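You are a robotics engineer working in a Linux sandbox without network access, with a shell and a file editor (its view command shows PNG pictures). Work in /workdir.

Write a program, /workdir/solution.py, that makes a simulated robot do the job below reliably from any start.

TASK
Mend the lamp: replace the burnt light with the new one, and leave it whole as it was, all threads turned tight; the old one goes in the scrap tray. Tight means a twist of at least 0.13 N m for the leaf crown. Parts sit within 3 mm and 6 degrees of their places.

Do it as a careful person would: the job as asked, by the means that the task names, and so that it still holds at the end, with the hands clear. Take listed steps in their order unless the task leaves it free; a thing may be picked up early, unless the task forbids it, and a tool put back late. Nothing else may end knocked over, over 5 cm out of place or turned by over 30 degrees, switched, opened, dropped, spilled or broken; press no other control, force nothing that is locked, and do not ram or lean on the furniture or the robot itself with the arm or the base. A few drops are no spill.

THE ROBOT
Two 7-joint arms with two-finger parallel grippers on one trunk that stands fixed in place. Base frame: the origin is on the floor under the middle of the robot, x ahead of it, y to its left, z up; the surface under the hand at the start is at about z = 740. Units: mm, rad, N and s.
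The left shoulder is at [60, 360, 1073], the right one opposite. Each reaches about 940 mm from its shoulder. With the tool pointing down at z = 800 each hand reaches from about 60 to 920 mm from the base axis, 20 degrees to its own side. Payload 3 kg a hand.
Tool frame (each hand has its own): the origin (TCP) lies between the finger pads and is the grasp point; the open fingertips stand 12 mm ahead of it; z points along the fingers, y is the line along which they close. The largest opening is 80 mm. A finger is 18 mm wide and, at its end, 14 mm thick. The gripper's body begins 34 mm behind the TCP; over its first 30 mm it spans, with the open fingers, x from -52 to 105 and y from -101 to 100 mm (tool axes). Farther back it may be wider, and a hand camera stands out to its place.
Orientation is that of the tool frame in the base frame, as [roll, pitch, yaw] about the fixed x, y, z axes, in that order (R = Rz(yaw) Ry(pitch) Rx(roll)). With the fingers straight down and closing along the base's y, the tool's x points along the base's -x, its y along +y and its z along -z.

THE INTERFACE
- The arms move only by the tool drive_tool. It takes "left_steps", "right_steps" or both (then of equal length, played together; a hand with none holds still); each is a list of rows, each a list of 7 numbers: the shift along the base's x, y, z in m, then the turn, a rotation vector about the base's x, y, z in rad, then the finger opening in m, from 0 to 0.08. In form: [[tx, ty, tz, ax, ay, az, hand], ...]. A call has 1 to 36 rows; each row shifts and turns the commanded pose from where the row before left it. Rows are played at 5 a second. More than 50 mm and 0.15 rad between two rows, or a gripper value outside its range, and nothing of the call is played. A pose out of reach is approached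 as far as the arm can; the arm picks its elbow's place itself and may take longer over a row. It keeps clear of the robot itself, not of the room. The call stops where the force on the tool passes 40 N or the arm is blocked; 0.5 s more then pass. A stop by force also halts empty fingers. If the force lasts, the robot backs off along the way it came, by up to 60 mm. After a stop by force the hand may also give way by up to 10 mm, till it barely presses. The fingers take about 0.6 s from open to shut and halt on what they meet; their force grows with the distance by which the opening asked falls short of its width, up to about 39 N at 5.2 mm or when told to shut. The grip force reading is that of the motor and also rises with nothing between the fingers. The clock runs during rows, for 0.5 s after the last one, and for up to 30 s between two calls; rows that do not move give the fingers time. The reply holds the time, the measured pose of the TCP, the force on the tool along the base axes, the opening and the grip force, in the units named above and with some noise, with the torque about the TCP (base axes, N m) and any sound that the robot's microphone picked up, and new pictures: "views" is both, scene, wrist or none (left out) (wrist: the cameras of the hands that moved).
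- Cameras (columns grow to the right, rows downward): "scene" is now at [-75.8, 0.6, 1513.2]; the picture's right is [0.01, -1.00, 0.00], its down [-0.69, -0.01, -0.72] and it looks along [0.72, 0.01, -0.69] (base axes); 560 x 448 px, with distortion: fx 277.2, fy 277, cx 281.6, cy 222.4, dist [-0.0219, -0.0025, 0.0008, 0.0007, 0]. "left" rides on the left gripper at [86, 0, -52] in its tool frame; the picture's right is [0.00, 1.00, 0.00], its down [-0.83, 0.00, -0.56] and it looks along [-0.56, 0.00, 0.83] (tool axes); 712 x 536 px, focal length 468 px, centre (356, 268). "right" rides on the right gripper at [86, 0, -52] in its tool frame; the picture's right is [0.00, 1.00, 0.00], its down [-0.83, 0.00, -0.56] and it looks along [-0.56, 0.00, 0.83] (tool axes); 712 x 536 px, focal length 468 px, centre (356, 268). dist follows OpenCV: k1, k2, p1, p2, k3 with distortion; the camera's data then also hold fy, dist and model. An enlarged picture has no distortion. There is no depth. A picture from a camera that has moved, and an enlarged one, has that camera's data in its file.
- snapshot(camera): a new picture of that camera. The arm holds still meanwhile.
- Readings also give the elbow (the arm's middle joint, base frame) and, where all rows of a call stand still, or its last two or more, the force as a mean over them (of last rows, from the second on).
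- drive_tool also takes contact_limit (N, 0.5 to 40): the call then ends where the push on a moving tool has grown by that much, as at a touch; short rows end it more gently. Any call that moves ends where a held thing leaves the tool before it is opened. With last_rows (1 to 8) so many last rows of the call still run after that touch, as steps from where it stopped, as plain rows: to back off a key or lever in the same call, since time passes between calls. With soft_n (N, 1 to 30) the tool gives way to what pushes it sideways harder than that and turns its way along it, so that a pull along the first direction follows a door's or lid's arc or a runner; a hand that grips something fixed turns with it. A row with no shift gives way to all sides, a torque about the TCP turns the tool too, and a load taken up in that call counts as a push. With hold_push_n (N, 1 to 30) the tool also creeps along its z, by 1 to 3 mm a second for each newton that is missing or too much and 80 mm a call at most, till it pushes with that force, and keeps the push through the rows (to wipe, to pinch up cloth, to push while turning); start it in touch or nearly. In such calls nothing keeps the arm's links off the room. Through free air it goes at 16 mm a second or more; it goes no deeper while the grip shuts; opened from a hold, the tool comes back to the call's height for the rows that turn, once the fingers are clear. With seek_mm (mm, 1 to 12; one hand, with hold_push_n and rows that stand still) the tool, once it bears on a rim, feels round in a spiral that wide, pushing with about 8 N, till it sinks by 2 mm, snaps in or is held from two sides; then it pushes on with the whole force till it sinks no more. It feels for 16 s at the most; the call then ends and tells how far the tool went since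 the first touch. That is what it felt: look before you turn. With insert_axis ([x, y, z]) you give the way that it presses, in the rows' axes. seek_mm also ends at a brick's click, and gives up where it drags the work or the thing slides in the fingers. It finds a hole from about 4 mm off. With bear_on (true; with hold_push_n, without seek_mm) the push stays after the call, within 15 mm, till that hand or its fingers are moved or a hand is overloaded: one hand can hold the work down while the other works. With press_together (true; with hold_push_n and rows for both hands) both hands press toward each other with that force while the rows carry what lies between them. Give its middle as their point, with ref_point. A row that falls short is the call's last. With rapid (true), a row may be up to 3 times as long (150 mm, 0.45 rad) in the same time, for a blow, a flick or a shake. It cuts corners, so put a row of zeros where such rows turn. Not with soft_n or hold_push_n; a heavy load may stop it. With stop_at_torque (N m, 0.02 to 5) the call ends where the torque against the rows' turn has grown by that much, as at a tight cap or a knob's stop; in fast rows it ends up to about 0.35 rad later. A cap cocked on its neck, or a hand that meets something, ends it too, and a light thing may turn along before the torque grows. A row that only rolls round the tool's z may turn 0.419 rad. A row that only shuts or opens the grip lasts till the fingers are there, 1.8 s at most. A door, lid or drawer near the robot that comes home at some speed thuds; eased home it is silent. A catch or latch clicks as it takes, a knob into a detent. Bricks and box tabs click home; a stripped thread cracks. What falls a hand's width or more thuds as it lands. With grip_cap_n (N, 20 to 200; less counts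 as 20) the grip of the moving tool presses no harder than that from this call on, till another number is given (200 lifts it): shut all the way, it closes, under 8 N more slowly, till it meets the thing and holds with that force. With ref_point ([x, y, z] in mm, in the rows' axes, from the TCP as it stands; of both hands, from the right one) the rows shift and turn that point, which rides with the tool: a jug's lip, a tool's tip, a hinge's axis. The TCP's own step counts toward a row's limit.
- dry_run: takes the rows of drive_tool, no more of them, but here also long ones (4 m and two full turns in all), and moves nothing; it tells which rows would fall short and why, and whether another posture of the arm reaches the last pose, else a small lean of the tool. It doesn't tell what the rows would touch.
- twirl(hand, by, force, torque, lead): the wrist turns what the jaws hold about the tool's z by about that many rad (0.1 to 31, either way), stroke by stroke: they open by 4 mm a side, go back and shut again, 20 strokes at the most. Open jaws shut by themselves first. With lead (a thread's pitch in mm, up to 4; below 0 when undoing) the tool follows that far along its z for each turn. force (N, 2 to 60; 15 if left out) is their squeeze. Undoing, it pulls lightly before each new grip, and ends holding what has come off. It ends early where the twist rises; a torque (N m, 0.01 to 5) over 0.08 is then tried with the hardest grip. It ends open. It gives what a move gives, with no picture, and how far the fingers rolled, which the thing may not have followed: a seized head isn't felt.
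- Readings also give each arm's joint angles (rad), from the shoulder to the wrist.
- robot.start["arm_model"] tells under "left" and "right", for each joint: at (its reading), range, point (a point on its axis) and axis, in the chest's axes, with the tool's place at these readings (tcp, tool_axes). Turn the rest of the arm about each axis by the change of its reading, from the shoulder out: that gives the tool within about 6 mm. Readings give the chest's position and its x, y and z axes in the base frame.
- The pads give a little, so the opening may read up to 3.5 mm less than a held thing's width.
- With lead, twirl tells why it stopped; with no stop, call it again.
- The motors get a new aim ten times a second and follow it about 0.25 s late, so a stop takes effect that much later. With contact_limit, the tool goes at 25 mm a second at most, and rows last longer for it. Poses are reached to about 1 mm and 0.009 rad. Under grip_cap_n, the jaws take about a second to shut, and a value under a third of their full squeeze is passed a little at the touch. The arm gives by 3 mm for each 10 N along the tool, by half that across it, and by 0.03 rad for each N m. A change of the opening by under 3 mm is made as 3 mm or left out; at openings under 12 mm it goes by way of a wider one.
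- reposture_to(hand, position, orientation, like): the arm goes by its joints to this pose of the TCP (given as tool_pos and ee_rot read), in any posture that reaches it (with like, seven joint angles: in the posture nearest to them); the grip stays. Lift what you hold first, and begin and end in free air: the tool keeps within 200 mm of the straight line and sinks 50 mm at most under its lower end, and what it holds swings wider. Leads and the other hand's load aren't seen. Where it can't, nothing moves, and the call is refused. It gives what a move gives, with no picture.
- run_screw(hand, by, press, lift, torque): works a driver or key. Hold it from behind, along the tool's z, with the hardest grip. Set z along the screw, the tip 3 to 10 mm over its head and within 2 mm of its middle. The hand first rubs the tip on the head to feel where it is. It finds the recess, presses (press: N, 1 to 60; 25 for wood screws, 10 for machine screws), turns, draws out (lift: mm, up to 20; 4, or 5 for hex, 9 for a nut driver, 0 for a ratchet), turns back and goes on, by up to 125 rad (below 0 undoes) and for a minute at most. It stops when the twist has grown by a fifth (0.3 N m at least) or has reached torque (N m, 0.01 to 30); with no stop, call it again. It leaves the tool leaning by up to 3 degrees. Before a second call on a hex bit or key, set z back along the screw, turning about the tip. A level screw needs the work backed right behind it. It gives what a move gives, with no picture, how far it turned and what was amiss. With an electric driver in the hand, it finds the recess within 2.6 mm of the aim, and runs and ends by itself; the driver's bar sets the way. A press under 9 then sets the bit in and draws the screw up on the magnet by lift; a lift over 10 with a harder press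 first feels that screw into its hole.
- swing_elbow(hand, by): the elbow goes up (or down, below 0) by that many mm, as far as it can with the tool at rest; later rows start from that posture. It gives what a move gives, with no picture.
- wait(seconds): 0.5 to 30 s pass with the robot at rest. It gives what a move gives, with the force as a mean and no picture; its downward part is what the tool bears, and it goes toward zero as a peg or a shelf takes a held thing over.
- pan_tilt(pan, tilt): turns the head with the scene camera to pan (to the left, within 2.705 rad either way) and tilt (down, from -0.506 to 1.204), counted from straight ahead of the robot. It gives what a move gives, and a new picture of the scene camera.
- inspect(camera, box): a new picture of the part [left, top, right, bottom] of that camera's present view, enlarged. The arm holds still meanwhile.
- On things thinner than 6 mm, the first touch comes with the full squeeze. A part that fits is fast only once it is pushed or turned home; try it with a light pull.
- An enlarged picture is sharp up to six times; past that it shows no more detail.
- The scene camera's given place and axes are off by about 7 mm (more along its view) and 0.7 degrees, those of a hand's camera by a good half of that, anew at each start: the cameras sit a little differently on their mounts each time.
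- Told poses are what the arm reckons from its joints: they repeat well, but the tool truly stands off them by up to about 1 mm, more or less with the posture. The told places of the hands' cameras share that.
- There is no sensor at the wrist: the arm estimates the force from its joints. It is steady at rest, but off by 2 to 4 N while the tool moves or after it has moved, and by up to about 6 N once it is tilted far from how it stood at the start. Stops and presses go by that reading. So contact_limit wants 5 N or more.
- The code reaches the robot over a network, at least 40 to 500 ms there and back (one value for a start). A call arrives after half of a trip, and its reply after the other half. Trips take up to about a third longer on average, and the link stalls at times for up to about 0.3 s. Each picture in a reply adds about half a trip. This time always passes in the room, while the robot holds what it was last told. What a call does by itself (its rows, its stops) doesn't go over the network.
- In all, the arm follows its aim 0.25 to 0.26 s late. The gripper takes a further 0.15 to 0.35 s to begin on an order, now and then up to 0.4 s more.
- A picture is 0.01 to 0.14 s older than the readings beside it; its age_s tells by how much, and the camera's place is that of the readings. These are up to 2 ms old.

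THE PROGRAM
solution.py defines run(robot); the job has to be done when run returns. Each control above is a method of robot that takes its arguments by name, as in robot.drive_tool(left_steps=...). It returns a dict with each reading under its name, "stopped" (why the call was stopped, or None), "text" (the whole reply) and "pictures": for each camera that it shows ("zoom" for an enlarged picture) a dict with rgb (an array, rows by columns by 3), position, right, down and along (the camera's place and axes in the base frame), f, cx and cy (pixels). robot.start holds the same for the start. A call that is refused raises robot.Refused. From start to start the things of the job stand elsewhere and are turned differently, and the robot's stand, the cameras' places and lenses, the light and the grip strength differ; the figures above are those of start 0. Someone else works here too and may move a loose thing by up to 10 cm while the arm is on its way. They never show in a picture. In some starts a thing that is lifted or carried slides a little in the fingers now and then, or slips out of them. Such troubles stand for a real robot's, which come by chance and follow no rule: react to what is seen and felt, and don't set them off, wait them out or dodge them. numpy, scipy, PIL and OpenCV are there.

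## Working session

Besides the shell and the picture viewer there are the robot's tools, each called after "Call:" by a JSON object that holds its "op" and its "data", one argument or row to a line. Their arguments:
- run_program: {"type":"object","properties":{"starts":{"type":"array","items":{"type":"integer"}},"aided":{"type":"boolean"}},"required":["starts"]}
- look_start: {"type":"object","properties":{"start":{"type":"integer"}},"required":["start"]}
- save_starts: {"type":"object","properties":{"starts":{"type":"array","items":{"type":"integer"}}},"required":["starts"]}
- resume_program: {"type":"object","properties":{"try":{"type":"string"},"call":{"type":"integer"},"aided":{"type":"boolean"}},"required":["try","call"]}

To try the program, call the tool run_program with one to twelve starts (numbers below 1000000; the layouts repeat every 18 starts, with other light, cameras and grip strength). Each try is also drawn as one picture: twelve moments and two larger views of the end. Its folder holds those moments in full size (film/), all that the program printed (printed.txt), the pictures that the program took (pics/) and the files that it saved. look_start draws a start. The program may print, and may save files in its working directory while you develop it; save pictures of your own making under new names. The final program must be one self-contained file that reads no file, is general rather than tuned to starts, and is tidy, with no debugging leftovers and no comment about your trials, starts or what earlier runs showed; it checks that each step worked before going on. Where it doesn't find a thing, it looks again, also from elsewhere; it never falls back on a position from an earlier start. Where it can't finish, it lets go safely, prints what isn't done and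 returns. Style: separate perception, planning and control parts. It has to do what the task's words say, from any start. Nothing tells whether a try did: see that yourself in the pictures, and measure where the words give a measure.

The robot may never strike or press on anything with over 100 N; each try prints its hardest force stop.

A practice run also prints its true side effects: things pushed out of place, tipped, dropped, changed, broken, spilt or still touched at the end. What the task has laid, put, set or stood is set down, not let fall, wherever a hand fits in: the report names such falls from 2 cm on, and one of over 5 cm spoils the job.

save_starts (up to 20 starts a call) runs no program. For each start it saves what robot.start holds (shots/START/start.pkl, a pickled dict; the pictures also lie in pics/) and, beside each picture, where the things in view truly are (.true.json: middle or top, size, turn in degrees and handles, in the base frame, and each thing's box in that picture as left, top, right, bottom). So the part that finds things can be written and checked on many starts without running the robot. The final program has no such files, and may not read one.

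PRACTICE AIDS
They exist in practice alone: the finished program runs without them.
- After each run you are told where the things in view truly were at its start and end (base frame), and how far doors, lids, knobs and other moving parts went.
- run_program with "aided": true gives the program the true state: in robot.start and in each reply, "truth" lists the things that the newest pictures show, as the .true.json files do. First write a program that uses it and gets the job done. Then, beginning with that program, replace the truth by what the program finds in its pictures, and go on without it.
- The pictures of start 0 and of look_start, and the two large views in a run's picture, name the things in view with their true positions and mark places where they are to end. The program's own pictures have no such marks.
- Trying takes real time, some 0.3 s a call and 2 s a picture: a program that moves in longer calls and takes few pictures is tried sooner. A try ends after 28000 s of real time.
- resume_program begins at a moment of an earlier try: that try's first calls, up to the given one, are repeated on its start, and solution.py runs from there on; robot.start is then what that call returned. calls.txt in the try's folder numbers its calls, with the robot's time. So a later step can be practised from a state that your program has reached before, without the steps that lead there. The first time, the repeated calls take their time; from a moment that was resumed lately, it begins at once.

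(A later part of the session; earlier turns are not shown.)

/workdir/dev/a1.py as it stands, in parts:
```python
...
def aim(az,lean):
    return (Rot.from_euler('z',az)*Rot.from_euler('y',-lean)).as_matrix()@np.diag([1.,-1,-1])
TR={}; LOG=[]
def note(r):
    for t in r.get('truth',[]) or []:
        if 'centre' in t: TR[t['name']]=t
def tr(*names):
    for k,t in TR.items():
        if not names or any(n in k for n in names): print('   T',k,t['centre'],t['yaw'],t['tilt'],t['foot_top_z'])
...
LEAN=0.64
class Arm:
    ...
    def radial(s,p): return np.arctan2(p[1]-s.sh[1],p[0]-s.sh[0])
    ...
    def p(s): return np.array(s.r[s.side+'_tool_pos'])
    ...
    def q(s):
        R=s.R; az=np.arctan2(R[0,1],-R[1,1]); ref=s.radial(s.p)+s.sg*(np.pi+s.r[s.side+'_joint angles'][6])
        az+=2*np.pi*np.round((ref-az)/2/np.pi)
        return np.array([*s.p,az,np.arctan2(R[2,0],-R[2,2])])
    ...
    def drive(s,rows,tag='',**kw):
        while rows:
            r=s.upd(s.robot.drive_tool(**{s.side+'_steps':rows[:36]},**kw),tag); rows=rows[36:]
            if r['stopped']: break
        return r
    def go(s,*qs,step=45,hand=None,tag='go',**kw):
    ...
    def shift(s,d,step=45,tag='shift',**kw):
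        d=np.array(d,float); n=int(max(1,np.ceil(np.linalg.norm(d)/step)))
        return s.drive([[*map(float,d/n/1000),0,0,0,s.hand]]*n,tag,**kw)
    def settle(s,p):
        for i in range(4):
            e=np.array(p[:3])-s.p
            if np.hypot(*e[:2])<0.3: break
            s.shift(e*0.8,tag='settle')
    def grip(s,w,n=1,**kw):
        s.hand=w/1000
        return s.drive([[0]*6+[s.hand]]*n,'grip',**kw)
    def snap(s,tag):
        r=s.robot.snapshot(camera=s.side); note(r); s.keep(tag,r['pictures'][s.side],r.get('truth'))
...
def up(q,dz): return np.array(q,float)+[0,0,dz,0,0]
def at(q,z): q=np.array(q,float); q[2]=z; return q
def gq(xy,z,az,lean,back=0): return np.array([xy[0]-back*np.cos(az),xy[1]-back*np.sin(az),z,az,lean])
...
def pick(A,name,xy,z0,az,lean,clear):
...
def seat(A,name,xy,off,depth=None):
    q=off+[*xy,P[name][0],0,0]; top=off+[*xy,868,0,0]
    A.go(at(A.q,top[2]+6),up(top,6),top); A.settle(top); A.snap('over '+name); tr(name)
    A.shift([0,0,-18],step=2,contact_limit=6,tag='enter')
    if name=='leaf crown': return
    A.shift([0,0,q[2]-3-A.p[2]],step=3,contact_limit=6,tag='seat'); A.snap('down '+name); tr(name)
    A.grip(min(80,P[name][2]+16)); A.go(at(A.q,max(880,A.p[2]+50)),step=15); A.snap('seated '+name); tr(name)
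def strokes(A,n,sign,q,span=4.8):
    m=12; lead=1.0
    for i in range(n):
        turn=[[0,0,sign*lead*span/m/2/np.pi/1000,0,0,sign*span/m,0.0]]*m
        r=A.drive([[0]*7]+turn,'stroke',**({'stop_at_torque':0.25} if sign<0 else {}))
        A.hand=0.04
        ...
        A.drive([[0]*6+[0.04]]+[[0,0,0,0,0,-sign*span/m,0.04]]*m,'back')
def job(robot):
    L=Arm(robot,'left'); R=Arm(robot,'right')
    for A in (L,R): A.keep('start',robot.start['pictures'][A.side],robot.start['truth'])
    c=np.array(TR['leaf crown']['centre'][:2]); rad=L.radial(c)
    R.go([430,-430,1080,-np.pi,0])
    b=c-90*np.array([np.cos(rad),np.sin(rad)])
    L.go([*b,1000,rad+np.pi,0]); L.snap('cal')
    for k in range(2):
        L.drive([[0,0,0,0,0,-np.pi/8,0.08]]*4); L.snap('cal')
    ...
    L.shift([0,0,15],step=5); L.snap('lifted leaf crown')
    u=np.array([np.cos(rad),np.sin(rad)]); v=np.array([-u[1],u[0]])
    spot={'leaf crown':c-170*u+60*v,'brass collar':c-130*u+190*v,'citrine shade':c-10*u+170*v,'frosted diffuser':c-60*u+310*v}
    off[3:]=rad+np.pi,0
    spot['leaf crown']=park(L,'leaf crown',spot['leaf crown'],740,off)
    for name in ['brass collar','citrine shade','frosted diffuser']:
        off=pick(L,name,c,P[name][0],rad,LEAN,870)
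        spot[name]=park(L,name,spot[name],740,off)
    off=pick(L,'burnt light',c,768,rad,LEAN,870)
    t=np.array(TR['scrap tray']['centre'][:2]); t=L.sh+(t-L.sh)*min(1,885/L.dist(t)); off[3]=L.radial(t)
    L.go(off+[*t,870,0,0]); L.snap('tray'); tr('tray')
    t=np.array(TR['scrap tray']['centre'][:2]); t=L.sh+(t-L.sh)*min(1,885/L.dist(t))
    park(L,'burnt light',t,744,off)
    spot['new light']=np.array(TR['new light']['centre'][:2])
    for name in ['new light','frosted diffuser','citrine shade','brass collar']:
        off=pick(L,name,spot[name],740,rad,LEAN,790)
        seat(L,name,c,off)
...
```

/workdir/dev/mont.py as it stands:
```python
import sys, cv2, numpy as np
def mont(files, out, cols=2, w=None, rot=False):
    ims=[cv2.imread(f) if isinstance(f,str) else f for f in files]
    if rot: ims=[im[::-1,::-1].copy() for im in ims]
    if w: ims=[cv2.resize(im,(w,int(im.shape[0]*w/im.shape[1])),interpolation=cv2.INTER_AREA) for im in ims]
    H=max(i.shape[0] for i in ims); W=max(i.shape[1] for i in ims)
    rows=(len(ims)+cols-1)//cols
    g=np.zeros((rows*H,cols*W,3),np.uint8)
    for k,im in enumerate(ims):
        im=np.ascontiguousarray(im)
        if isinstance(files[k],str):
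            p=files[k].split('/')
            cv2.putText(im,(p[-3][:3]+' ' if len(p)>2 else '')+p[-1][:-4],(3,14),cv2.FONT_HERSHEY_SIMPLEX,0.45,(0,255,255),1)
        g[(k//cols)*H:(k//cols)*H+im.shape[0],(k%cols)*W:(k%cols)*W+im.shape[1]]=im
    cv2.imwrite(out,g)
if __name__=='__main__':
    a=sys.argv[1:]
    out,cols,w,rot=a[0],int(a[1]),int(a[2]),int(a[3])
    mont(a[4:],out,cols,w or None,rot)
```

```bash
cd /workdir; f=runs/008_start0/printed.txt; n=$(grep -n "T burnt" $f | head -1 | cut -d: -f1); sed -n "$((n-1)),$((n+12))p" $f | cut -c1-200; grep -n "twirl" -B2 -A1 $f | head -5 | cut -c1-260; f=runs/008_start6/printed.txt; n=$(grep -n "T burnt" $f | head -1 | cut -d: -f1); sed -n "$((n+1)),$((n+9))p" $f | cut -c1-200
cat > dev/show.py <<'EOF'
import sys,pickle,cv2,numpy as np
sys.path.insert(0,'/workdir/dev')
from mont import mont
def load(run):
    L=pickle.load(open(f'/workdir/runs/{run}/log.pkl','rb'))
    for e in L: e['pic']['rgb']=cv2.imdecode(e['pic']['rgb'],1)
    return L
if __name__=='__main__':
    ims=[]
    for run in sys.argv[1].split(','):
        for i,e in enumerate(load(run)):
            if any(k in e['tag'] for k in sys.argv[2].split(',')):
                im=np.ascontiguousarray(e['pic']['rgb'][...,::-1]); cv2.putText(im,f"{run} {i} {e['tag']}",(5,22),0,0.7,(0,255,255),2); ims.append(im)
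    mont(ims,'/workdir/pics/m.png',int(sys.argv[3]),int(sys.argv[4]))
EOF
python3 dev/show.py 008_start0 "burnt,tray,shut,hover brass" 4 420; python3 -c "
import cv2; im=cv2.imread('/workdir/pics/m.png'); cv2.imwrite('/workdir/pics/m.png',im[:316*3])"
```

```text
159.6 l go [732.7, 210.4, 881.4, -0.218, 0.641] F [-0.8, 0.5, -0.6] M [0.22, -0.14, 0.0] gap 50.2 0.0 
   T burnt light [736.0, 210.0, 776.0] -90.0 0 [768.0, 783.0]
164.2 l go [732.9, 211.7, 783.7, -0.218, 0.637] F [0.9, 0.5, 0.8] M [0.13, 0.1, 0.11] gap 50.2 0.1 
165.0 l settle [731.8, 210.5, 785.0, -0.218, 0.637] F [0.7, 0.2, 0.5] M [0.15, 0.03, 0.09] gap 50.2 0.1 
165.8 l settle [731.7, 210.3, 785.0, -0.218, 0.637] F [1.0, 0.3, 0.7] M [0.15, 0.05, 0.08] gap 50.2 0.1 
166.6 l settle [732.2, 210.2, 785.7, -0.218, 0.637] F [0.8, 0.1, 0.4] M [0.21, 0.01, 0.15] gap 50.2 0.1 
167.4 l settle [732.1, 211.6, 785.3, -0.218, 0.637] F [0.8, -0.6, 0.1] M [0.29, 0.09, 0.19] gap 50.2 0.0 
169.3 l grip [731.9, 210.9, 785.1, -0.217, 0.642] F [0.6, 0.1, 0.7] M [0.3, 0.26, -0.06] gap 26.0 39.0 
   T burnt light [735.0, 210.0, 776.0] -89.0 0 [768.0, 784.0]
172.6 l shift [732.0, 211.3, 885.3, -0.212, 0.642] F [-0.3, 0.1, -8.1] M [0.15, 0.0, 0.25] gap 26.0 39.6 
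   T burnt light [736.0, 211.0, 876.0] -89.0 0 [868.0, 884.0]
174.5 l go [722.0, -38.8, 888.1, -0.546, 0.643] F [0.1, 0.9, -7.5] M [0.12, 0.06, 0.0] gap 26.0 39.4 
   T scrap tray [725.0, -40.0, 751.0] -90.0 0 [740.0, 762.0]
176.3 l go [726.5, -41.8, 806.3, -0.547, 0.677] F [0.6, 1.2, 0.7] M [0.09, 0.04, 0.02] gap 26.2 39.3 ['heard: pop', 'stops so far: 1, the hardest at 48 N', 'stopped in row 4 (left hand): the force on 
24-63.8 l back [735.0, 210.1, 873.7, -0.429, 0.002] F [-0.4, -0.1, 0.1] M [0.03, 0.06, 0.03] gap 39.7 0.1 
25-   T leaf crown [735.0, 210.0, 875.0] 122.0 0 [853.0, 898.0]
26:74.4 l twirl [734.6, 211.0, 878.7, 4.993, 0.002] F [0.1, -1.1, -0.9] M [0.21, -0.05, -0.01] gap 27.1 27.3 ['fingers rolled: -5.411', 'strokes: 2', 'stopped: it has come off its thread and is still held']
27-75.6 l grip [734.6, 211.1, 878.5, 4.993, 0.002] F [0.0, -1.0, -1.0] M [0.2, -0.06, -0.01] gap 27.1 38.6 
--
193.7 l go [632.0, 160.8, 783.8, -0.338, 0.639] F [0.1, -1.4, -0.6] M [0.25, -0.08, 0.06] gap 53.0 0.0 
196.1 l grip [632.1, 160.7, 784.2, -0.336, 0.639] F [0.0, -1.6, -0.5] M [0.25, -0.05, 0.12] gap 26.4 31.4 
   T burnt light [635.0, 160.0, 776.0] -89.0 0 [768.0, 784.0]
200.0 l shift [632.7, 160.8, 884.8, -0.338, 0.637] F [0.9, -0.8, -8.5] M [0.17, 0.09, 0.01] gap 26.4 32.2 
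   T burnt light [635.0, 160.0, 876.0] -90.0 0 [869.0, 884.0]
202.3 l go [515.6, -15.2, 886.6, -0.678, 0.64] F [-1.8, -2.3, -6.8] M [0.38, -0.09, 0.12] gap 26.4 31.4 
   T scrap tray [519.0, -16.0, 751.0] -107.0 0 [740.0, 762.0]
204.5 l go [517.7, -15.6, 805.1, -0.694, 0.649] F [0.8, -2.8, -6.6] M [0.32, 0.04, 0.13] gap 26.4 32.2 ['stops so far: 1, the hardest at 40 N', 'stopped in row 4 (left hand): the force on the tool pas
   T burnt light [520.0, -17.0, 798.0] -112.0 0 [790.0, 806.0]
```

View /workdir/pics/m.png

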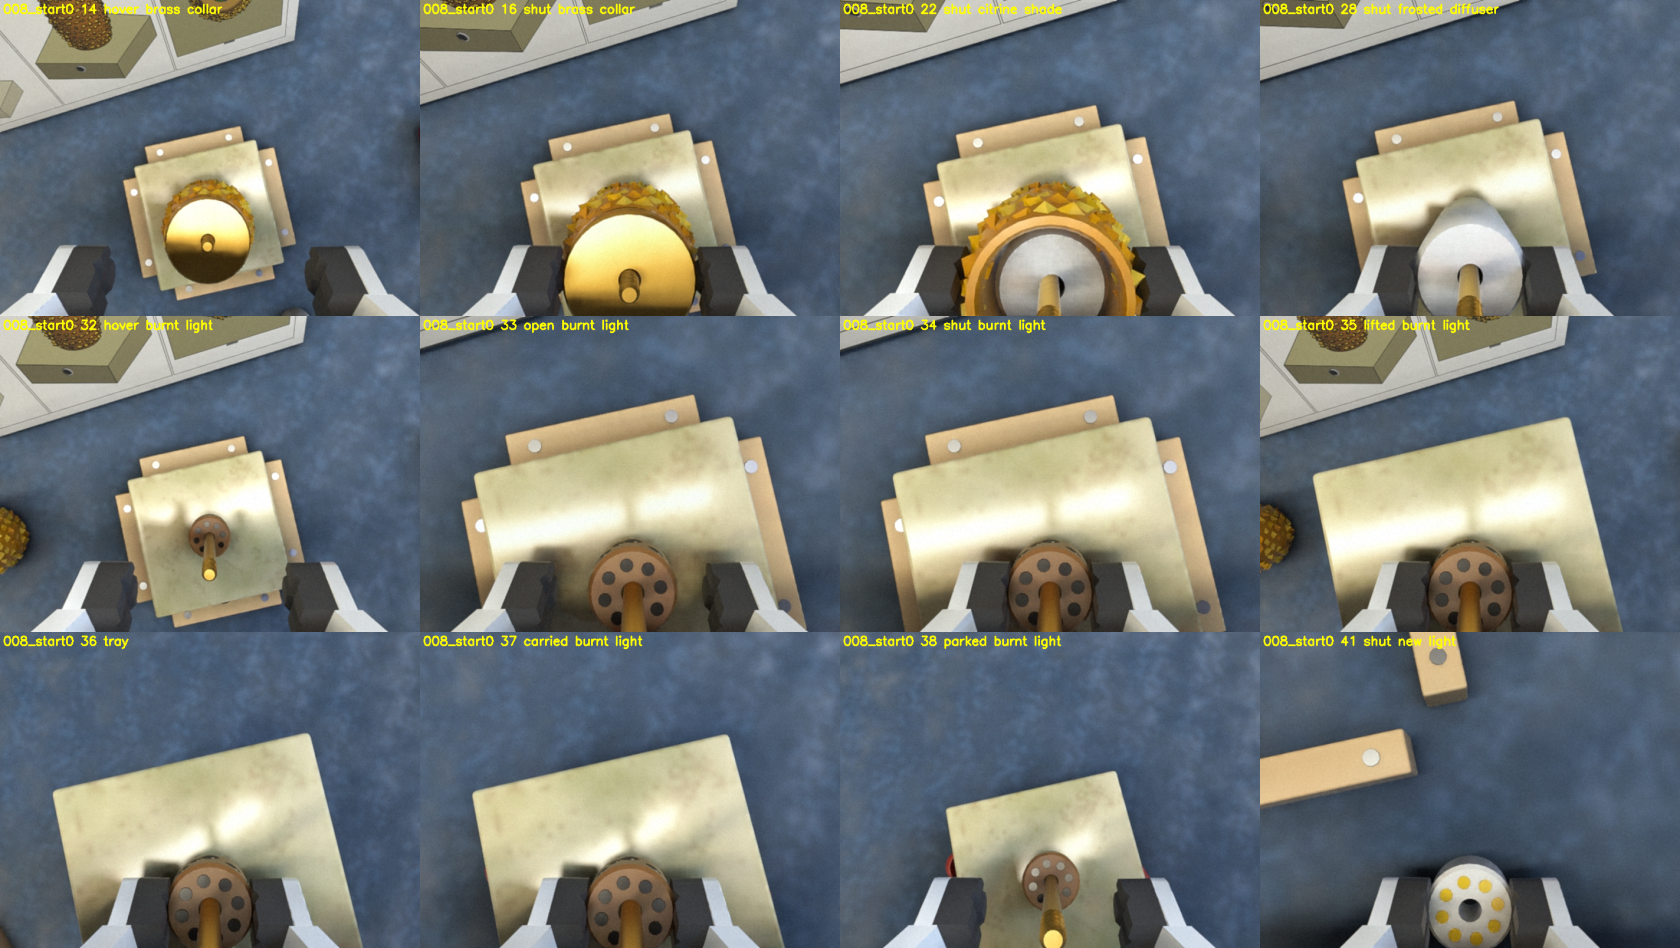

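```bash
cd /workdir && python3 - <<'EOF'
s=open('dev/a1.py').read()
s=s.replace("TR={}; LOG=[]","""TR={}; LOG=[]
_p=print; _f=open('log.txt','w')
def print(*a): _p(*a,file=_f,flush=True)""")
s=s.replace("def job(robot):","""def margins(A,q):
    R=aim(*q[3:]); v=np.array(q[:3])-207*R[:,2]-[*A.sh,1073]; t=R.T@v
    reach=719.4-np.hypot(t[2],np.hypot(t[0],t[1])-88)
    ang=A.sg*np.arctan2(t[1],t[0]); rel=A.sg*(q[3]-A.radial(q)); ang+=2*np.pi*np.round((rel-ang)/2/np.pi)
    return reach,min(ang+0.51,5.22-ang)
def unwrap(A,q):
    return max(([*q[:3],q[3]+k*2*np.pi,q[4]] for k in (-2,-1,0,1,2)),key=lambda q:margins(A,q)[1])
def plan_pair(L,R,c):
    best=None
    for az in np.arange(-2.4,-0.6,0.05):
        ql=unwrap(L,gq(c,785,az,0.72,3)); rl,jl=margins(L,ql)
        for b in (-0.25,-0.12,0,0.12,0.25):
            for side in (-1,1):
                a2=az+np.pi+b; qr=gq(c,782,a2,0.8,32); qr[:2]+=side*47*np.array([-np.sin(a2),np.cos(a2)])
                if b*side>0: continue
                qr=unwrap(R,qr); rr,jr=margins(R,qr)
                sc=min(rl/30,rr/30,jl/0.2,jr/0.2,1)-0.5*abs(b)
                if best is None or sc>best[0]: best=(sc,np.array(ql),np.array(qr),rl,rr,jl,jr,b,side)
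    print('pair',best); return best[1:3]
def pull_light(L,R,c):
    name='burnt light'; ql,qr=plan_pair(L,R,c)
    L.go(at(L.q,930),at(ql,930),at(ql,880),hand=50); L.snap('hover '+name)
    L.go(ql,step=5,contact_limit=7); L.settle(ql); L.snap('open '+name)
    out=qr+[-90*np.cos(qr[3]),-90*np.sin(qr[3]),60,0,0]
    R.go([430,-430,1080,*qr[3:]],at(out,960),out,hand=80); R.go(up(qr,8),step=10); R.snap('holder'); L.snap('holder')
    R.shift([0,0,-14],step=1.5,contact_limit=5)
    R.drive([[0]*6+[0.08]]*8,'bear',hold_push_n=25,bear_on=True)
    L.grip(0); L.snap('shut '+name); tr(name,'foot'); off=L.q-gq(c,0,0,0); off[2]-=768
    for i in range(12):
        r=L.drive([[0,0,0.001,0,0,0,0]]+[[0]*7]*2,'pull'); print('     holder',r['right_tool_pos'],r['right_wrist_force'])
        if 'pop' in r['text']: break
    L.snap('pulled '+name); tr(name,'foot')
    L.shift([0,0,15],step=5)
    R.go(up(qr,10),out,step=20); R.go(at(out,960),[430,-430,1080,*qr[3:]])
    L.shift([0,0,887-L.p[2]],step=8); L.snap('lifted '+name); tr(name,'foot')
    return off
def job(robot):""")
s=s.replace("off=pick(L,'burnt light',c,768,rad,LEAN,870)","off=pull_light(L,R,c)")
s=s.replace("""A.snap('down '+name); tr(name)
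""","""A.snap('down '+name); tr(name)
    if name=='new light':
        for i in range(9):
            r=A.drive([[0,0,-0.001,0,0,0,0]]+[[0]*7]*2,'push')
            if 'click' in r['text'] or r['left_wrist_force'][2]>28: break
        A.snap('pushed '+name); tr(name); A.go(q)
""")
s=s.replace("<0.3: break","<0.5: break")
open('dev/a2.py','w').write(s)
EOF
cp dev/a2.py solution.py; cd /tmp && python3 - <<'EOF'
import sys,pickle; sys.path.insert(0,'/workdir/dev')
import a2, numpy as np
class Rb: start=pickle.load(open('/workdir/shots/0/start.pkl','rb'))
L=a2.Arm(Rb,'left');R=a2.Arm(Rb,'right')
print(L.q,a2.margins(L,L.q),2.077-.187,R.q,a2.margins(R,R.q),2.077-.485)
for c in [(735,210),(785,160),(785,10),(635,10),(635,160),(685,110)]:
    ql,qr=a2.plan_pair(L,R,np.array(c)); print(c,ql.round(2),qr.round(2),np.round(a2.margins(L,ql),2),np.round(a2.margins(R,qr),2))
EOF
```

```text
[ 441.8    263.7   1130.6      3.142    0.   ] (np.float64(315.0477047515073), np.float64(1.8309270990971038)) 1.89 [ 561.          -97.2        1126.1          -3.14118531    0.        ] (np.float64(175.44216249508247), np.float64(1.5957198204466043)) 1.592
(735, 210) [7.3509e+02 2.1300e+02 7.8500e+02 4.6800e+00 7.2000e-01] [687.09 179.39 782.    -4.74   0.8 ] [114.54   0.65] [42.75  0.22]
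(785, 160) [7.8524e+02 1.6299e+02 7.8500e+02 4.6300e+00 7.2000e-01] [735.62 131.82 782.    -4.79   0.8 ] [56.16  0.62] [31.96  0.25]
(785, 10) [7.8509e+02 1.3000e+01 7.8500e+02 4.6800e+00 7.2000e-01] [737.09 -20.61 782.    -4.74   0.8 ] [32.78  0.43] [86.35  0.45]
(635, 10) [6.3721e+02 1.2030e+01 7.8500e+02 3.8800e+00 7.2000e-01] [5.7966e+02 2.3040e+01 7.8200e+02 7.4000e-01 8.0000e-01] [69.64  0.98] [2.3588e+02 2.3000e-01]
(635, 160) [6.3721e+02 1.6203e+02 7.8500e+02 3.8800e+00 7.2000e-01] [6.4315e+02 1.0373e+02 7.8200e+02 7.4000e-01 8.0000e-01] [105.18   1.16] [144.46   0.34]
(685, 110) [6.8721e+02 1.1203e+02 7.8500e+02 3.8800e+00 7.2000e-01] [6.2966e+02 1.2304e+02 7.8200e+02 7.4000e-01 8.0000e-01] [48.36  1.1 ] [142.76   0.42]
```

Call:
{"op": "run_program", "data": {
  "starts": [0,11,6,7,4,1,2,3,5,8,9,10],
  "aided": true
}}

```text
start 0: the program ran to its end; ended at 397 s after 263 calls; force stops 0; side effects: none; picture: runs/009_start0/film.png
truly, at the start (base frame, mm): citrine shade middle [735.0, 210.0, 804.0], turned -90.0 degrees; brass collar middle [735.0, 210.0, 842.0], turned -90.0 degrees; new light middle [622.0, 158.0, 748.0], turned 0.0 degrees; leaf crown middle [735.0, 210.0, 871.0], turned -90.0 degrees; scrap tray top [725.0, -40.0, 744.0], turned -90.0 degrees; scrap tray middle [725.0, -40.0, 751.0], turned -90.0 degrees
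truly, at the end (base frame, mm): citrine shade middle [736.0, 210.0, 804.0], turned -93.0 degrees; brass collar middle [735.0, 210.0, 842.0], turned -91.0 degrees; new light middle [622.0, 158.0, 748.0], turned 0.0 degrees; leaf crown middle [735.0, 210.0, 871.0], turned -80.0 degrees; scrap tray top [725.0, -40.0, 744.0], turned -90.0 degrees; marble lamp foot middle [735.0, 210.0, 800.0], turned -91.0 degrees; scrap tray middle [725.0, -40.0, 751.0], turned -90.0 degrees; pineapple lamp leaflet middle [944.0, 321.0, 873.0], turned -85.0 degrees

start 11: the program ran to its end; ended at 521 s after 255 calls; force stops 0; side effects: none; picture: runs/009_start11/film.png
truly, at the start (base frame, mm): citrine shade middle [785.0, 10.0, 804.0], turned -90.0 degrees; brass collar middle [785.0, 10.0, 842.0], turned -90.0 degrees; new light middle [654.0, -220.0, 748.0], turned -146.0 degrees; leaf crown middle [785.0, 10.0, 871.0], turned -90.0 degrees; scrap tray top [807.0, -127.0, 744.0], turned -109.0 degrees; marble lamp foot middle [785.0, 10.0, 800.0], turned -90.0 degrees
truly, at the end (base frame, mm): citrine shade middle [784.0, 10.0, 804.0], turned -88.0 degrees; brass collar middle [785.0, 9.0, 842.0], turned -88.0 degrees; leaf crown middle [785.0, 10.0, 871.0], turned -63.0 degrees; scrap tray top [807.0, -127.0, 744.0], turned -109.0 degrees; marble lamp foot middle [785.0, 10.0, 800.0], turned -90.0 degrees; scrap tray middle [807.0, -127.0, 751.0], turned -109.0 degrees; pineapple lamp leaflet middle [1024.0, 22.0, 873.0], turned -88.0 degrees

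start 6: the program ran to its end; ended at 480 s after 244 calls; force stops 3, the hardest at 70 N; side effects: none; picture: runs/009_start6/film.png
truly, at the start (base frame, mm): citrine shade middle [635.0, 160.0, 804.0], turned -90.0 degrees; brass collar middle [635.0, 160.0, 842.0], turned -90.0 degrees; new light middle [523.0, 114.0, 748.0], turned 66.0 degrees; leaf crown middle [635.0, 160.0, 871.0], turned -90.0 degrees; scrap tray top [519.0, -16.0, 744.0], turned -107.0 degrees; scrap tray middle [519.0, -16.0, 751.0], turned -107.0 degrees; marble lamp foot middle [635.0, 160.0, 800.0], turned -90.0 degrees
truly, at the end (base frame, mm):

start 7: the program ran to its end; ended at 362 s after 248 calls; force stops 1, the hardest at 47 N; side effects: pine crown on the floor; picture: runs/009_start7/film.png
truly, at the start (base frame, mm): citrine shade middle [685.0, 10.0, 804.0], turned -90.0 degrees; brass collar middle [685.0, 10.0, 842.0], turned -90.0 degrees; new light middle [596.0, 124.0, 748.0], turned -78.0 degrees; leaf crown middle [685.0, 10.0, 871.0], turned -90.0 degrees; scrap tray top [675.0, -240.0, 744.0], turned -90.0 degrees; marble lamp foot middle [685.0, 10.0, 800.0], turned -90.0 degrees; scrap tray middle [675.0, -240.0, 751.0], turned -90.0 degrees
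truly, at the end (base frame, mm): citrine shade middle [685.0, 10.0, 804.0], turned -81.0 degrees; brass collar middle [685.0, 11.0, 842.0], turned -81.0 degrees; new light middle [586.0, 128.0, 748.0], turned -78.0 degrees; scrap tray top [675.0, -240.0, 744.0], turned -90.0 degrees; marble lamp foot middle [685.0, 10.0, 800.0], turned -90.0 degrees; scrap tray middle [675.0, -240.0, 751.0], turned -90.0 degrees; pineapple lamp leaflet middle [943.0, 85.0, 873.0], turned -80.0 degrees

start 4: the program crashed; ended at 245 s after 153 calls; force stops 6, the hardest at 65 N; side effects: pine foot tipped; pine foot was pushed out of place; picture: runs/009_start4/film.png
truly, at the start (base frame, mm): citrine shade middle [785.0, 160.0, 804.0], turned -90.0 degrees; brass collar middle [785.0, 160.0, 842.0], turned -90.0 degrees; new light middle [645.0, 48.0, 748.0], turned 108.0 degrees; leaf crown middle [785.0, 160.0, 871.0], turned -90.0 degrees; scrap tray top [775.0, -90.0, 744.0], turned -90.0 degrees; scrap tray middle [775.0, -90.0, 751.0], turned -90.0 degrees; marble lamp foot middle [785.0, 160.0, 800.0], turned -90.0 degrees
truly, at the end (base frame, mm): brass collar middle [709.0, 378.0, 747.0], turned -92.0 degrees; new light middle [645.0, 48.0, 748.0], turned 108.0 degrees; leaf crown middle [637.0, 263.0, 762.0], turned -46.0 degrees; scrap tray top [775.0, -90.0, 744.0], turned -90.0 degrees; scrap tray middle [775.0, -90.0, 751.0], turned -90.0 degrees; marble lamp foot middle [785.0, 253.0, 770.0], turned 90.0 degrees; pineapple lamp leaflet middle [1052.0, 150.0, 873.0], turned -99.0 degrees
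Traceback (most recent call last):
  File "solution.py", line 189, in run
    try: job(robot)
         ~~~^^^^^^^
  File "solution.py", line 182, in job
    seat(L,name,c,off)
    ~~~~^^^^^^^^^^^^^^
  File "solution.py", line 95, in seat
    A.go(at(A.q,top[2]+6),up(top,6),top); A.settle(top); A.snap('over '+name); tr(name)
    ~~~~^^^^^^^^^^^^^^^^^^^^^^^^^^^^^^^^
  File "solution.py", line 54, in go
    return s.drive(rows,tag,**kw)
           ~~~~~~~^^^^^^^^^^^^^^^
  File "solution.py", line 41, in drive
    r=s.upd(s.robot.drive_tool(**{s.side+'_steps':rows[:36]},**kw),tag); rows=rows[36:]
            ~~~~~~~~~~~~~~~~~~^^^^^^^^^^^^^^^^^^^^^^^^^^^^^^^^^^^^
Refused: row 1 steps farther than a row can; nothing moved

start 1: the program crashed; ended at 401 s after 252 calls; force stops 1, the hardest at 40 N; side effects: pine crown is still touched; picture: runs/009_start1/film.png
truly, at the start (base frame, mm): citrine shade middle [635.0, 10.0, 804.0], turned -90.0 degrees; brass collar middle [635.0, 10.0, 842.0], turned -90.0 degrees; new light middle [669.0, -133.0, 748.0], turned 95.0 degrees; leaf crown middle [635.0, 10.0, 871.0], turned -90.0 degrees; scrap tray top [625.0, -240.0, 744.0], turned -90.0 degrees; scrap tray middle [625.0, -240.0, 751.0], turned -90.0 degrees; marble lamp foot middle [635.0, 10.0, 800.0], turned -90.0 degrees
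truly, at the end (base frame, mm): citrine shade middle [635.0, 10.0, 804.0], turned -87.0 degrees; brass collar middle [635.0, 11.0, 842.0], turned -87.0 degrees; new light middle [669.0, -133.0, 748.0], turned 95.0 degrees; leaf crown middle [626.0, 23.0, 892.0], turned -60.0 degrees; scrap tray top [625.0, -240.0, 744.0], turned -90.0 degrees; marble lamp foot middle [635.0, 10.0, 800.0], turned -90.0 degrees; scrap tray middle [625.0, -240.0, 751.0], turned -90.0 degrees; pineapple lamp leaflet middle [962.0, -43.0, 873.0], turned -91.0 degrees
Traceback (most recent call last):
  File "solution.py", line 189, in run
    try: job(robot)
         ~~~^^^^^^^
  File "solution.py", line 185, in job
    strokes(L,5,-1,q); L.snap('screwed leaf crown'); tr('crown')
    ~~~~~~~^^^^^^^^^^
  File "solution.py", line 109, in strokes
    r=A.drive([[0]*7]+turn,'stroke',**({'stop_at_torque':0.25} if sign<0 else {}))
  File "solution.py", line 41, in drive
    r=s.upd(s.robot.drive_tool(**{s.side+'_steps':rows[:36]},**kw),tag); rows=rows[36:]
            ~~~~~~~~~~~~~~~~~~^^^^^^^^^^^^^^^^^^^^^^^^^^^^^^^^^^^^
Refused: row 2 steps farther than a row can; nothing moved

start 2: the program ran to its end; ended at 434 s after 268 calls; force stops 0; side effects: none; picture: runs/009_start2/film.png
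truly, at the start (base frame, mm): citrine shade middle [685.0, 110.0, 804.0], turned -90.0 degrees; brass collar middle [685.0, 110.0, 842.0], turned -90.0 degrees; new light middle [752.0, -86.0, 748.0], turned 58.0 degrees; leaf crown middle [685.0, 110.0, 871.0], turned -90.0 degrees; scrap tray top [644.0, -128.0, 744.0], turned 126.0 degrees; scrap tray middle [644.0, -128.0, 751.0], turned 126.0 degrees; marble lamp foot middle [685.0, 110.0, 800.0], turned -90.0 degrees
truly, at the end (base frame, mm): citrine shade middle [685.0, 110.0, 804.0], turned -117.0 degrees; brass collar middle [686.0, 110.0, 842.0], turned -99.0 degrees; new light middle [752.0, -86.0, 748.0], turned 58.0 degrees; leaf crown middle [685.0, 110.0, 871.0], turned -64.0 degrees; marble lamp foot middle [685.0, 110.0, 800.0], turned -91.0 degrees; scrap tray middle [644.0, -128.0, 751.0], turned 126.0 degrees; pineapple lamp leaflet middle [986.0, 106.0, 873.0], turned -70.0 degrees

start 3: the program ran to its end; ended at 384 s after 253 calls; force stops 1, the hardest at 40 N; side effects: none; picture: runs/009_start3/film.png
truly, at the start (base frame, mm): citrine shade middle [785.0, 10.0, 804.0], turned -90.0 degrees; brass collar middle [785.0, 10.0, 842.0], turned -90.0 degrees; new light middle [649.0, -51.0, 748.0], turned 151.0 degrees; leaf crown middle [785.0, 10.0, 871.0], turned -90.0 degrees; scrap tray top [761.0, -230.0, 744.0], turned -56.0 degrees
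truly, at the end (base frame, mm): citrine shade middle [785.0, 10.0, 804.0], turned -90.0 degrees; brass collar middle [785.0, 10.0, 842.0], turned -90.0 degrees; leaf crown middle [785.0, 10.0, 871.0], turned -64.0 degrees; scrap tray top [761.0, -230.0, 744.0], turned -56.0 degrees; marble lamp foot middle [785.0, 10.0, 800.0], turned -89.0 degrees; pineapple lamp leaflet middle [1035.0, -39.0, 873.0], turned -103.0 degrees; scrap tray middle [761.0, -230.0, 751.0], turned -56.0 degrees

start 5: the program ran to its end; ended at 409 s after 247 calls; force stops 0; side effects: none; picture: runs/009_start5/film.png
truly, at the start (base frame, mm): citrine shade middle [735.0, 110.0, 804.0], turned -90.0 degrees; brass collar middle [735.0, 110.0, 842.0], turned -90.0 degrees; new light middle [754.0, -18.0, 748.0], turned 24.0 degrees; leaf crown middle [735.0, 110.0, 871.0], turned -90.0 degrees; scrap tray top [725.0, -140.0, 744.0], turned -90.0 degrees; scrap tray middle [725.0, -140.0, 751.0], turned -90.0 degrees
truly, at the end (base frame, mm): frosted diffuser middle [804.0, 387.0, 757.0], turned -154.0 degrees; citrine shade middle [735.0, 111.0, 804.0], turned -96.0 degrees; brass collar middle [734.0, 111.0, 842.0], turned -96.0 degrees; new light middle [754.0, -18.0, 748.0], turned 24.0 degrees; leaf crown middle [735.0, 111.0, 873.0], turned -160.0 degrees; scrap tray top [725.0, -140.0, 744.0], turned -90.0 degrees; marble lamp foot middle [735.0, 111.0, 800.0], turned -90.0 degrees; scrap tray middle [725.0, -140.0, 751.0], turned -90.0 degrees; pineapple lamp leaflet middle [1023.0, 152.0, 873.0], turned -81.0 degrees

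start 8: the program ran to its end; ended at 433 s after 252 calls; force stops 1, the hardest at 40 N; side effects: none; picture: runs/009_start8/film.png
truly, at the start (base frame, mm): citrine shade middle [635.0, 160.0, 804.0], turned -90.0 degrees; brass collar middle [635.0, 160.0, 842.0], turned -90.0 degrees; new light middle [675.0, 40.0, 748.0], turned -130.0 degrees; leaf crown middle [635.0, 160.0, 871.0], turned -90.0 degrees; scrap tray top [598.0, -68.0, 744.0], turned 178.0 degrees; marble lamp foot middle [635.0, 160.0, 800.0], turned -90.0 degrees; scrap tray middle [598.0, -68.0, 751.0], turned 178.0 degrees; pineapple lamp leaflet middle [941.0, 173.0, 873.0], turned -96.0 degrees
truly, at the end (base frame, mm): citrine shade middle [635.0, 158.0, 804.0], turned -92.0 degrees; brass collar middle [634.0, 159.0, 842.0], turned -96.0 degrees; leaf crown middle [635.0, 159.0, 871.0], turned 22.0 degrees; burnt light middle [600.0, -68.0, 752.0], turned 7.0 degrees; scrap tray top [598.0, -68.0, 744.0], turned 178.0 degrees; marble lamp foot middle [635.0, 159.0, 800.0], turned -90.0 degrees; scrap tray middle [598.0, -68.0, 751.0], turned 178.0 degrees; pineapple lamp leaflet middle [941.0, 173.0, 873.0], turned -96.0 degrees

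start 9: the program ran to its end; ended at 432 s after 251 calls; force stops 1, the hardest at 43 N; side effects: none; picture: runs/009_start9/film.png
truly, at the start (base frame, mm): citrine shade middle [735.0, 110.0, 804.0], turned -90.0 degrees; brass collar middle [735.0, 110.0, 842.0], turned -90.0 degrees; new light middle [821.0, 6.0, 748.0], turned -62.0 degrees; leaf crown middle [735.0, 110.0, 871.0], turned -90.0 degrees; scrap tray top [704.0, -53.0, 744.0], turned -88.0 degrees; scrap tray middle [704.0, -53.0, 751.0], turned -88.0 degrees; marble lamp foot middle [735.0, 110.0, 800.0], turned -90.0 degrees
truly, at the end (base frame, mm): citrine shade middle [734.0, 110.0, 804.0], turned -126.0 degrees; brass collar middle [734.0, 110.0, 842.0], turned -100.0 degrees; leaf crown middle [735.0, 110.0, 871.0], turned -68.0 degrees; scrap tray top [704.0, -53.0, 744.0], turned -88.0 degrees; marble lamp foot middle [735.0, 110.0, 800.0], turned -89.0 degrees; scrap tray middle [704.0, -53.0, 751.0], turned -88.0 degrees; pineapple lamp leaflet middle [981.0, 231.0, 873.0], turned -85.0 degrees

start 10: the program ran to its end; ended at 442 s after 263 calls; force stops 6, the hardest at 49 N; side effects: none; picture: runs/009_start10/film.png
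truly, at the start (base frame, mm): citrine shade middle [785.0, 160.0, 804.0], turned -90.0 degrees; brass collar middle [785.0, 160.0, 842.0], turned -90.0 degrees; new light middle [835.0, 42.0, 748.0], turned -44.0 degrees; leaf crown middle [785.0, 160.0, 871.0], turned -90.0 degrees; scrap tray top [676.0, -25.0, 744.0], turned -130.0 degrees; scrap tray middle [676.0, -25.0, 751.0], turned -130.0 degrees
truly, at the end (base frame, mm): citrine shade middle [785.0, 159.0, 804.0], turned -113.0 degrees; brass collar middle [785.0, 159.0, 842.0], turned -113.0 degrees; new light middle [835.0, 42.0, 748.0], turned -44.0 degrees; leaf crown middle [785.0, 160.0, 871.0], turned -54.0 degrees; scrap tray top [676.0, -25.0, 744.0], turned -130.0 degrees; scrap tray middle [676.0, -25.0, 751.0], turned -130.0 degrees; marble lamp foot middle [785.0, 160.0, 800.0], turned -91.0 degrees; pineapple lamp leaflet middle [1046.0, 108.0, 873.0], turned -97.0 degrees
```

```bash
cd /workdir; f=runs/009_start0/log.txt; n=$(grep -n "^pair" $f | cut -d: -f1); sed -n "$((n+3)),$((n+75))p" $f | sed 's/ M \[[^]]*\]//' | cut -c1-170
```

```text
149.3 l go [734.7, 349.4, 929.7, 2.569, 0.683] F [-0.5, -2.6, 0.9] gap 50.4 0.0 ['left hand out of reach, approached as far as the arm can: row 24 (row 24: the arm is str
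150.2 l go [733.5, 348.1, 929.8, 2.582, 0.681] F [-0.8, -2.6, 1.3] gap 50.4 0.0 ['left hand out of reach, approached as far as the arm can: row 1 (row 1: the arm is stret
151.1 l go [732.9, 347.1, 929.1, 2.591, 0.681] F [-1.1, -2.5, 1.2] gap 50.4 0.1 ['left hand out of reach, approached as far as the arm can: row 1 (row 1: the arm is stret
152.1 l go [731.7, 346.3, 927.9, 2.608, 0.681] F [-0.2, -1.8, 0.1] gap 50.4 0.0 ['left hand out of reach, approached as far as the arm can: row 1 (row 1: the arm is stret
153.2 l settle [730.7, 312.8, 891.5, 2.608, 0.676] F [0.2, -1.6, 0.4] gap 50.4 0.0 ['left hand out of reach, approached as far as the arm can: row 2 (row 2: the arm is st
154.3 l settle [728.7, 299.8, 877.8, 2.609, 0.676] F [-1.0, -1.9, 0.2] gap 50.4 0.2 ['left hand out of reach, approached as far as the arm can: row 1 (row 1: the arm is s
155.1 l settle [727.8, 292.8, 869.7, 2.608, 0.676] F [-1.0, -2.3, 0.9] gap 50.4 0.0 ['left hand out of reach, approached as far as the arm can: row 1 (row 1: the arm is s
155.9 l settle [726.2, 285.3, 861.8, 2.608, 0.677] F [-0.9, -2.2, 2.0] gap 50.4 0.0 ['left hand out of reach, approached as far as the arm can: row 1 (row 1: the arm is s
162.9 r go [681.4, 81.0, 961.5, -4.742, 0.798] F [0.3, 0.6, -1.9] gap 80.0 0.0 ['right hand out of reach, approached as far as the arm can: row 28 (row 28: the arm would 
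163.8 r go [681.0, 83.2, 957.7, -4.742, 0.796] F [0.8, 0.6, -1.3] gap 80.0 0.0 ['right hand out of reach, approached as far as the arm can: row 1 (row 1: the arm would me
166.6 r shift [681.0, 82.8, 943.9, -4.742, 0.798] F [0.8, 1.1, -0.5] gap 80.0 0.0 
167.4 r bear [681.4, 85.5, 941.3, -4.743, 0.796] F [0.9, 0.4, -0.3] gap 80.0 0.0 ['right_still pressing with: 25', "right hand out of reach, approached as far as the arm 
168.3 l grip [726.4, 285.4, 862.1, 2.608, 0.676] F [-1.8, -2.5, 0.6] gap 10.5 0.0 ['right_still pressing with: 25', 'stops so far: 1', 'stopped in row 1 (left hand): the 
   T marble lamp foot [735.0, 210.0, 800.0] -90.0 0 [740.0, 859.0]
   T burnt light [735.0, 210.0, 776.0] -90.0 0 [768.0, 783.0]
169.7 l pull [726.4, 285.6, 862.6, 2.608, 0.676] F [-0.2, -2.1, 0.9] gap 0.0 30.6 ['right_still pressing with: 25', 'the left forearm leant on something, up to 9 N', 'sto
     holder [681.0, 95.1, 931.9] [-1.2, -3.5, 0.3]
170.9 l pull [726.2, 285.5, 864.1, 2.608, 0.673] F [-0.9, -1.7, 0.3] gap 0.0 30.0 ['right_still pressing with: 25', 'the left forearm leant on something, up to 6 N', 'sto
     holder [681.1, 95.1, 931.7] [-0.6, -2.3, -0.3]
172.1 l pull [726.2, 285.7, 865.1, 2.608, 0.676] F [-1.0, -1.8, 0.1] gap 0.0 30.4 ['right_still pressing with: 25', 'stops so far: 1']
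     holder [681.1, 95.2, 931.9] [-0.3, -2.1, 0.0]
173.2 l pull [726.2, 285.7, 866.0, 2.608, 0.676] F [-0.8, -1.9, -0.1] gap 0.0 30.5 ['right_still pressing with: 25', 'the left forearm leant on something, up to 4 N', 'st
     holder [681.0, 95.3, 931.6] [-0.1, -1.4, -0.2]
174.4 l pull [726.1, 285.7, 867.1, 2.608, 0.676] F [-1.0, -1.5, 0.1] gap 0.0 30.6 ['right_still pressing with: 25', 'stops so far: 1']
     holder [681.1, 95.3, 931.5] [0.2, -0.9, -0.3]
175.6 l pull [726.3, 285.8, 868.0, 2.608, 0.676] F [-0.6, -1.7, -0.2] gap 0.0 30.4 ['right_still pressing with: 25', 'stops so far: 1']
     holder [681.1, 95.4, 931.4] [0.5, -0.5, -0.5]
176.8 l pull [726.1, 285.8, 869.1, 2.608, 0.676] F [-0.4, -1.8, 0.2] gap 0.0 30.3 ['right_still pressing with: 25', 'stops so far: 1']
     holder [681.1, 95.5, 931.4] [0.7, 0.0, -0.5]
177.9 l pull [726.1, 284.7, 870.1, 2.607, 0.674] F [-0.1, -1.4, 0.2] gap 0.0 29.5 ['right_still pressing with: 25', 'stops so far: 1']
     holder [681.2, 95.7, 931.1] [0.4, -0.9, -1.3]
179.1 l pull [726.1, 284.9, 871.2, 2.608, 0.676] F [-0.3, -1.5, 0.3] gap 0.0 30.2 ['right_still pressing with: 25', 'stops so far: 1']
     holder [681.2, 95.8, 931.5] [0.4, -0.9, -0.2]
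180.2 l pull [726.3, 284.6, 872.2, 2.608, 0.676] F [-0.5, -1.4, 0.4] gap 0.0 30.6 ['right_still pressing with: 25', 'stops so far: 1']
     holder [681.2, 95.9, 931.2] [0.8, -0.2, -0.7]
181.4 l pull [726.2, 284.9, 873.3, 2.608, 0.676] F [-0.5, -1.8, -0.4] gap 0.0 30.6 ['right_still pressing with: 25', 'stops so far: 1']
     holder [681.2, 96.0, 931.2] [1.0, 0.4, -0.6]
182.6 l pull [726.2, 284.8, 874.3, 2.608, 0.676] F [-1.0, -1.7, -0.4] gap 0.0 30.6 ['right_still pressing with: 25', 'stops so far: 1']
     holder [681.2, 96.1, 931.1] [1.1, 0.6, -0.7]
   T marble lamp foot [735.0, 210.0, 800.0] -90.0 0 [740.0, 859.0]
   T burnt light [735.0, 210.0, 776.0] -90.0 0 [768.0, 783.0]
183.8 l shift [726.1, 285.4, 889.2, 2.607, 0.674] F [-1.4, -2.2, 0.6] gap 0.0 30.0 ['right_still pressing with: 25', 'stops so far: 1']
187.4 r go [684.0, 99.7, 831.4, -4.743, 0.805] F [-0.4, 0.5, -0.1] gap 80.0 0.1 ['stops so far: 1']
188.6 r go [684.9, 90.9, 942.8, -4.742, 0.803] F [0.7, 0.9, -1.0] gap 80.0 0.0 ['right hand out of reach, approached as far as the arm can: row 3 (row 3: the arm would me
189.3 l shift [725.9, 285.7, 889.1, 2.608, 0.676] F [-1.1, -3.0, 0.7] gap 0.0 30.8 ['stops so far: 1']
   T marble lamp foot [735.0, 211.0, 800.0] -90.0 0 [740.0, 859.0]
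   T burnt light [735.0, 211.0, 776.0] -90.0 0 [768.0, 783.0]
190.2 l go [725.9, 285.7, 889.1, 2.608, 0.676] F [-0.9, -2.9, 0.7] gap 0.0 30.2 ['left hand out of reach, approached as far as the arm can: row 1 (row 1: the arm would me
   T scrap tray [725.0, -40.0, 751.0] -90.0 0 [740.0, 762.0]
191.1 l go [725.9, 285.7, 889.1, 2.608, 0.676] F [-1.0, -3.0, 0.6] gap 0.0 30.9 ['left hand out of reach, approached as far as the arm can: row 1 (row 1: the arm would me
   T burnt light [735.0, 211.0, 776.0] -90.0 0 [768.0, 783.0]
192.0 l settle [725.9, 285.6, 889.1, 2.608, 0.676] F [-1.0, -2.9, 0.6] gap 0.0 30.7 ['left hand out of reach, approached as far as the arm can: row 1 (row 1: the arm woul
192.8 l settle [725.9, 285.7, 889.1, 2.608, 0.676] F [-1.0, -2.7, 0.8] gap 0.0 30.3 ['left hand out of reach, approached as far as the arm can: row 1 (row 1: the arm woul
193.5 l settle [725.9, 285.7, 889.1, 2.608, 0.676] F [-0.7, -3.0, 0.8] gap 0.0 30.1 ['left hand out of reach, approached as far as the arm can: row 1 (row 1: the arm woul
194.3 l settle [725.9, 285.7, 889.1, 2.608, 0.676] F [-1.0, -2.9, 0.9] gap 0.0 30.2 ['left hand out of reach, approached as far as the arm can: row 1 (row 1: the arm woul
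196.6 l touch [725.7, 285.8, 876.8, 2.608, 0.676] F [-0.6, -2.4, 1.7] gap 0.0 30.8 ['stops so far: 1']
198.0 l grip [725.7, 285.8, 876.7, 2.608, 0.676] F [-0.7, -2.6, 1.9] gap 43.9 0.1 ['stops so far: 1']
198.9 l shift [723.8, 286.6, 925.8, 2.608, 0.676] F [-1.3, -2.2, 0.0] gap 43.9 0.1 ['stops so far: 1']
   T burnt light [735.0, 211.0, 776.0] -90.0 0 [768.0, 783.0]
202.6 l go [699.5, 252.7, 931.0, 1.892, 0.668] F [-1.2, -1.4, 0.2] gap 51.9 0.1 ['left hand out of reach, approached as far as the arm can: row 7 (row 7: the arm would me
   T new light [622.0, 158.0, 748.0] 0.0 0 [740.0, 755.0]
203.5 l go [699.6, 252.6, 930.8, 1.894, 0.668] F [-1.1, -1.3, 0.2] gap 51.9 0.0 ['left hand out of reach, approached as far as the arm can: row 1 (row 1: the arm would me
204.3 l go [699.6, 252.6, 930.8, 1.894, 0.668] F [-1.3, -1.2, 0.2] gap 51.9 0.1 ['left hand out of reach, approached as far as the arm can: row 1 (row 1: the arm would me
205.0 l settle [699.6, 252.6, 930.8, 1.894, 0.668] F [-1.1, -1.4, 0.2] gap 51.9 0.1 ['left hand out of reach, approached as far as the arm can: row 1 (row 1: the arm woul
205.8 l settle [699.6, 252.6, 930.8, 1.894, 0.668] F [-1.2, -1.3, 0.2] gap 51.9 0.0 ['left hand out of reach, approached as far as the arm can: row 1 (row 1: the arm woul
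206.6 l settle [699.6, 252.6, 930.8, 1.894, 0.668] F [-1.3, -1.4, 0.0] gap 51.9 0.1 ['left hand out of reach, approached as far as the arm can: row 1 (row 1: the arm woul
207.3 l settle [699.6, 252.6, 930.8, 1.894, 0.668] F [-1.2, -1.4, 0.3] gap 51.9 0.1 ['left hand out of reach, approached as far as the arm can: row 1 (row 1: the arm woul
209.2 l grip [699.6, 252.6, 930.8, 1.894, 0.668] F [-1.2, -1.3, 0.3] gap 0.0 30.6 ['stops so far: 1']
   T new light [622.0, 158.0, 748.0] 0.0 0 [740.0, 755.0]
211.3 l shift [699.5, 252.9, 980.8, 1.894, 0.667] F [-1.2, -1.3, 0.5] gap 0.0 30.0 ['stops so far: 1']
   T new light [622.0, 158.0, 748.0] 0.0 0 [740.0, 755.0]
213.3 l go [773.4, 287.8, 1064.0, 1.896, 0.667] F [-0.6, -1.2, 0.2] gap 0.0 30.7 ['left hand out of reach, approached as far as the arm can: row 5 (row 5: the arm is stre
214.4 l settle [774.1, 288.6, 1063.6, 1.895, 0.667] F [-0.5, -1.6, -0.1] gap 0.0 30.5 ['left hand out of reach, approached as far as the arm can: row 1 (row 1: the arm is
```

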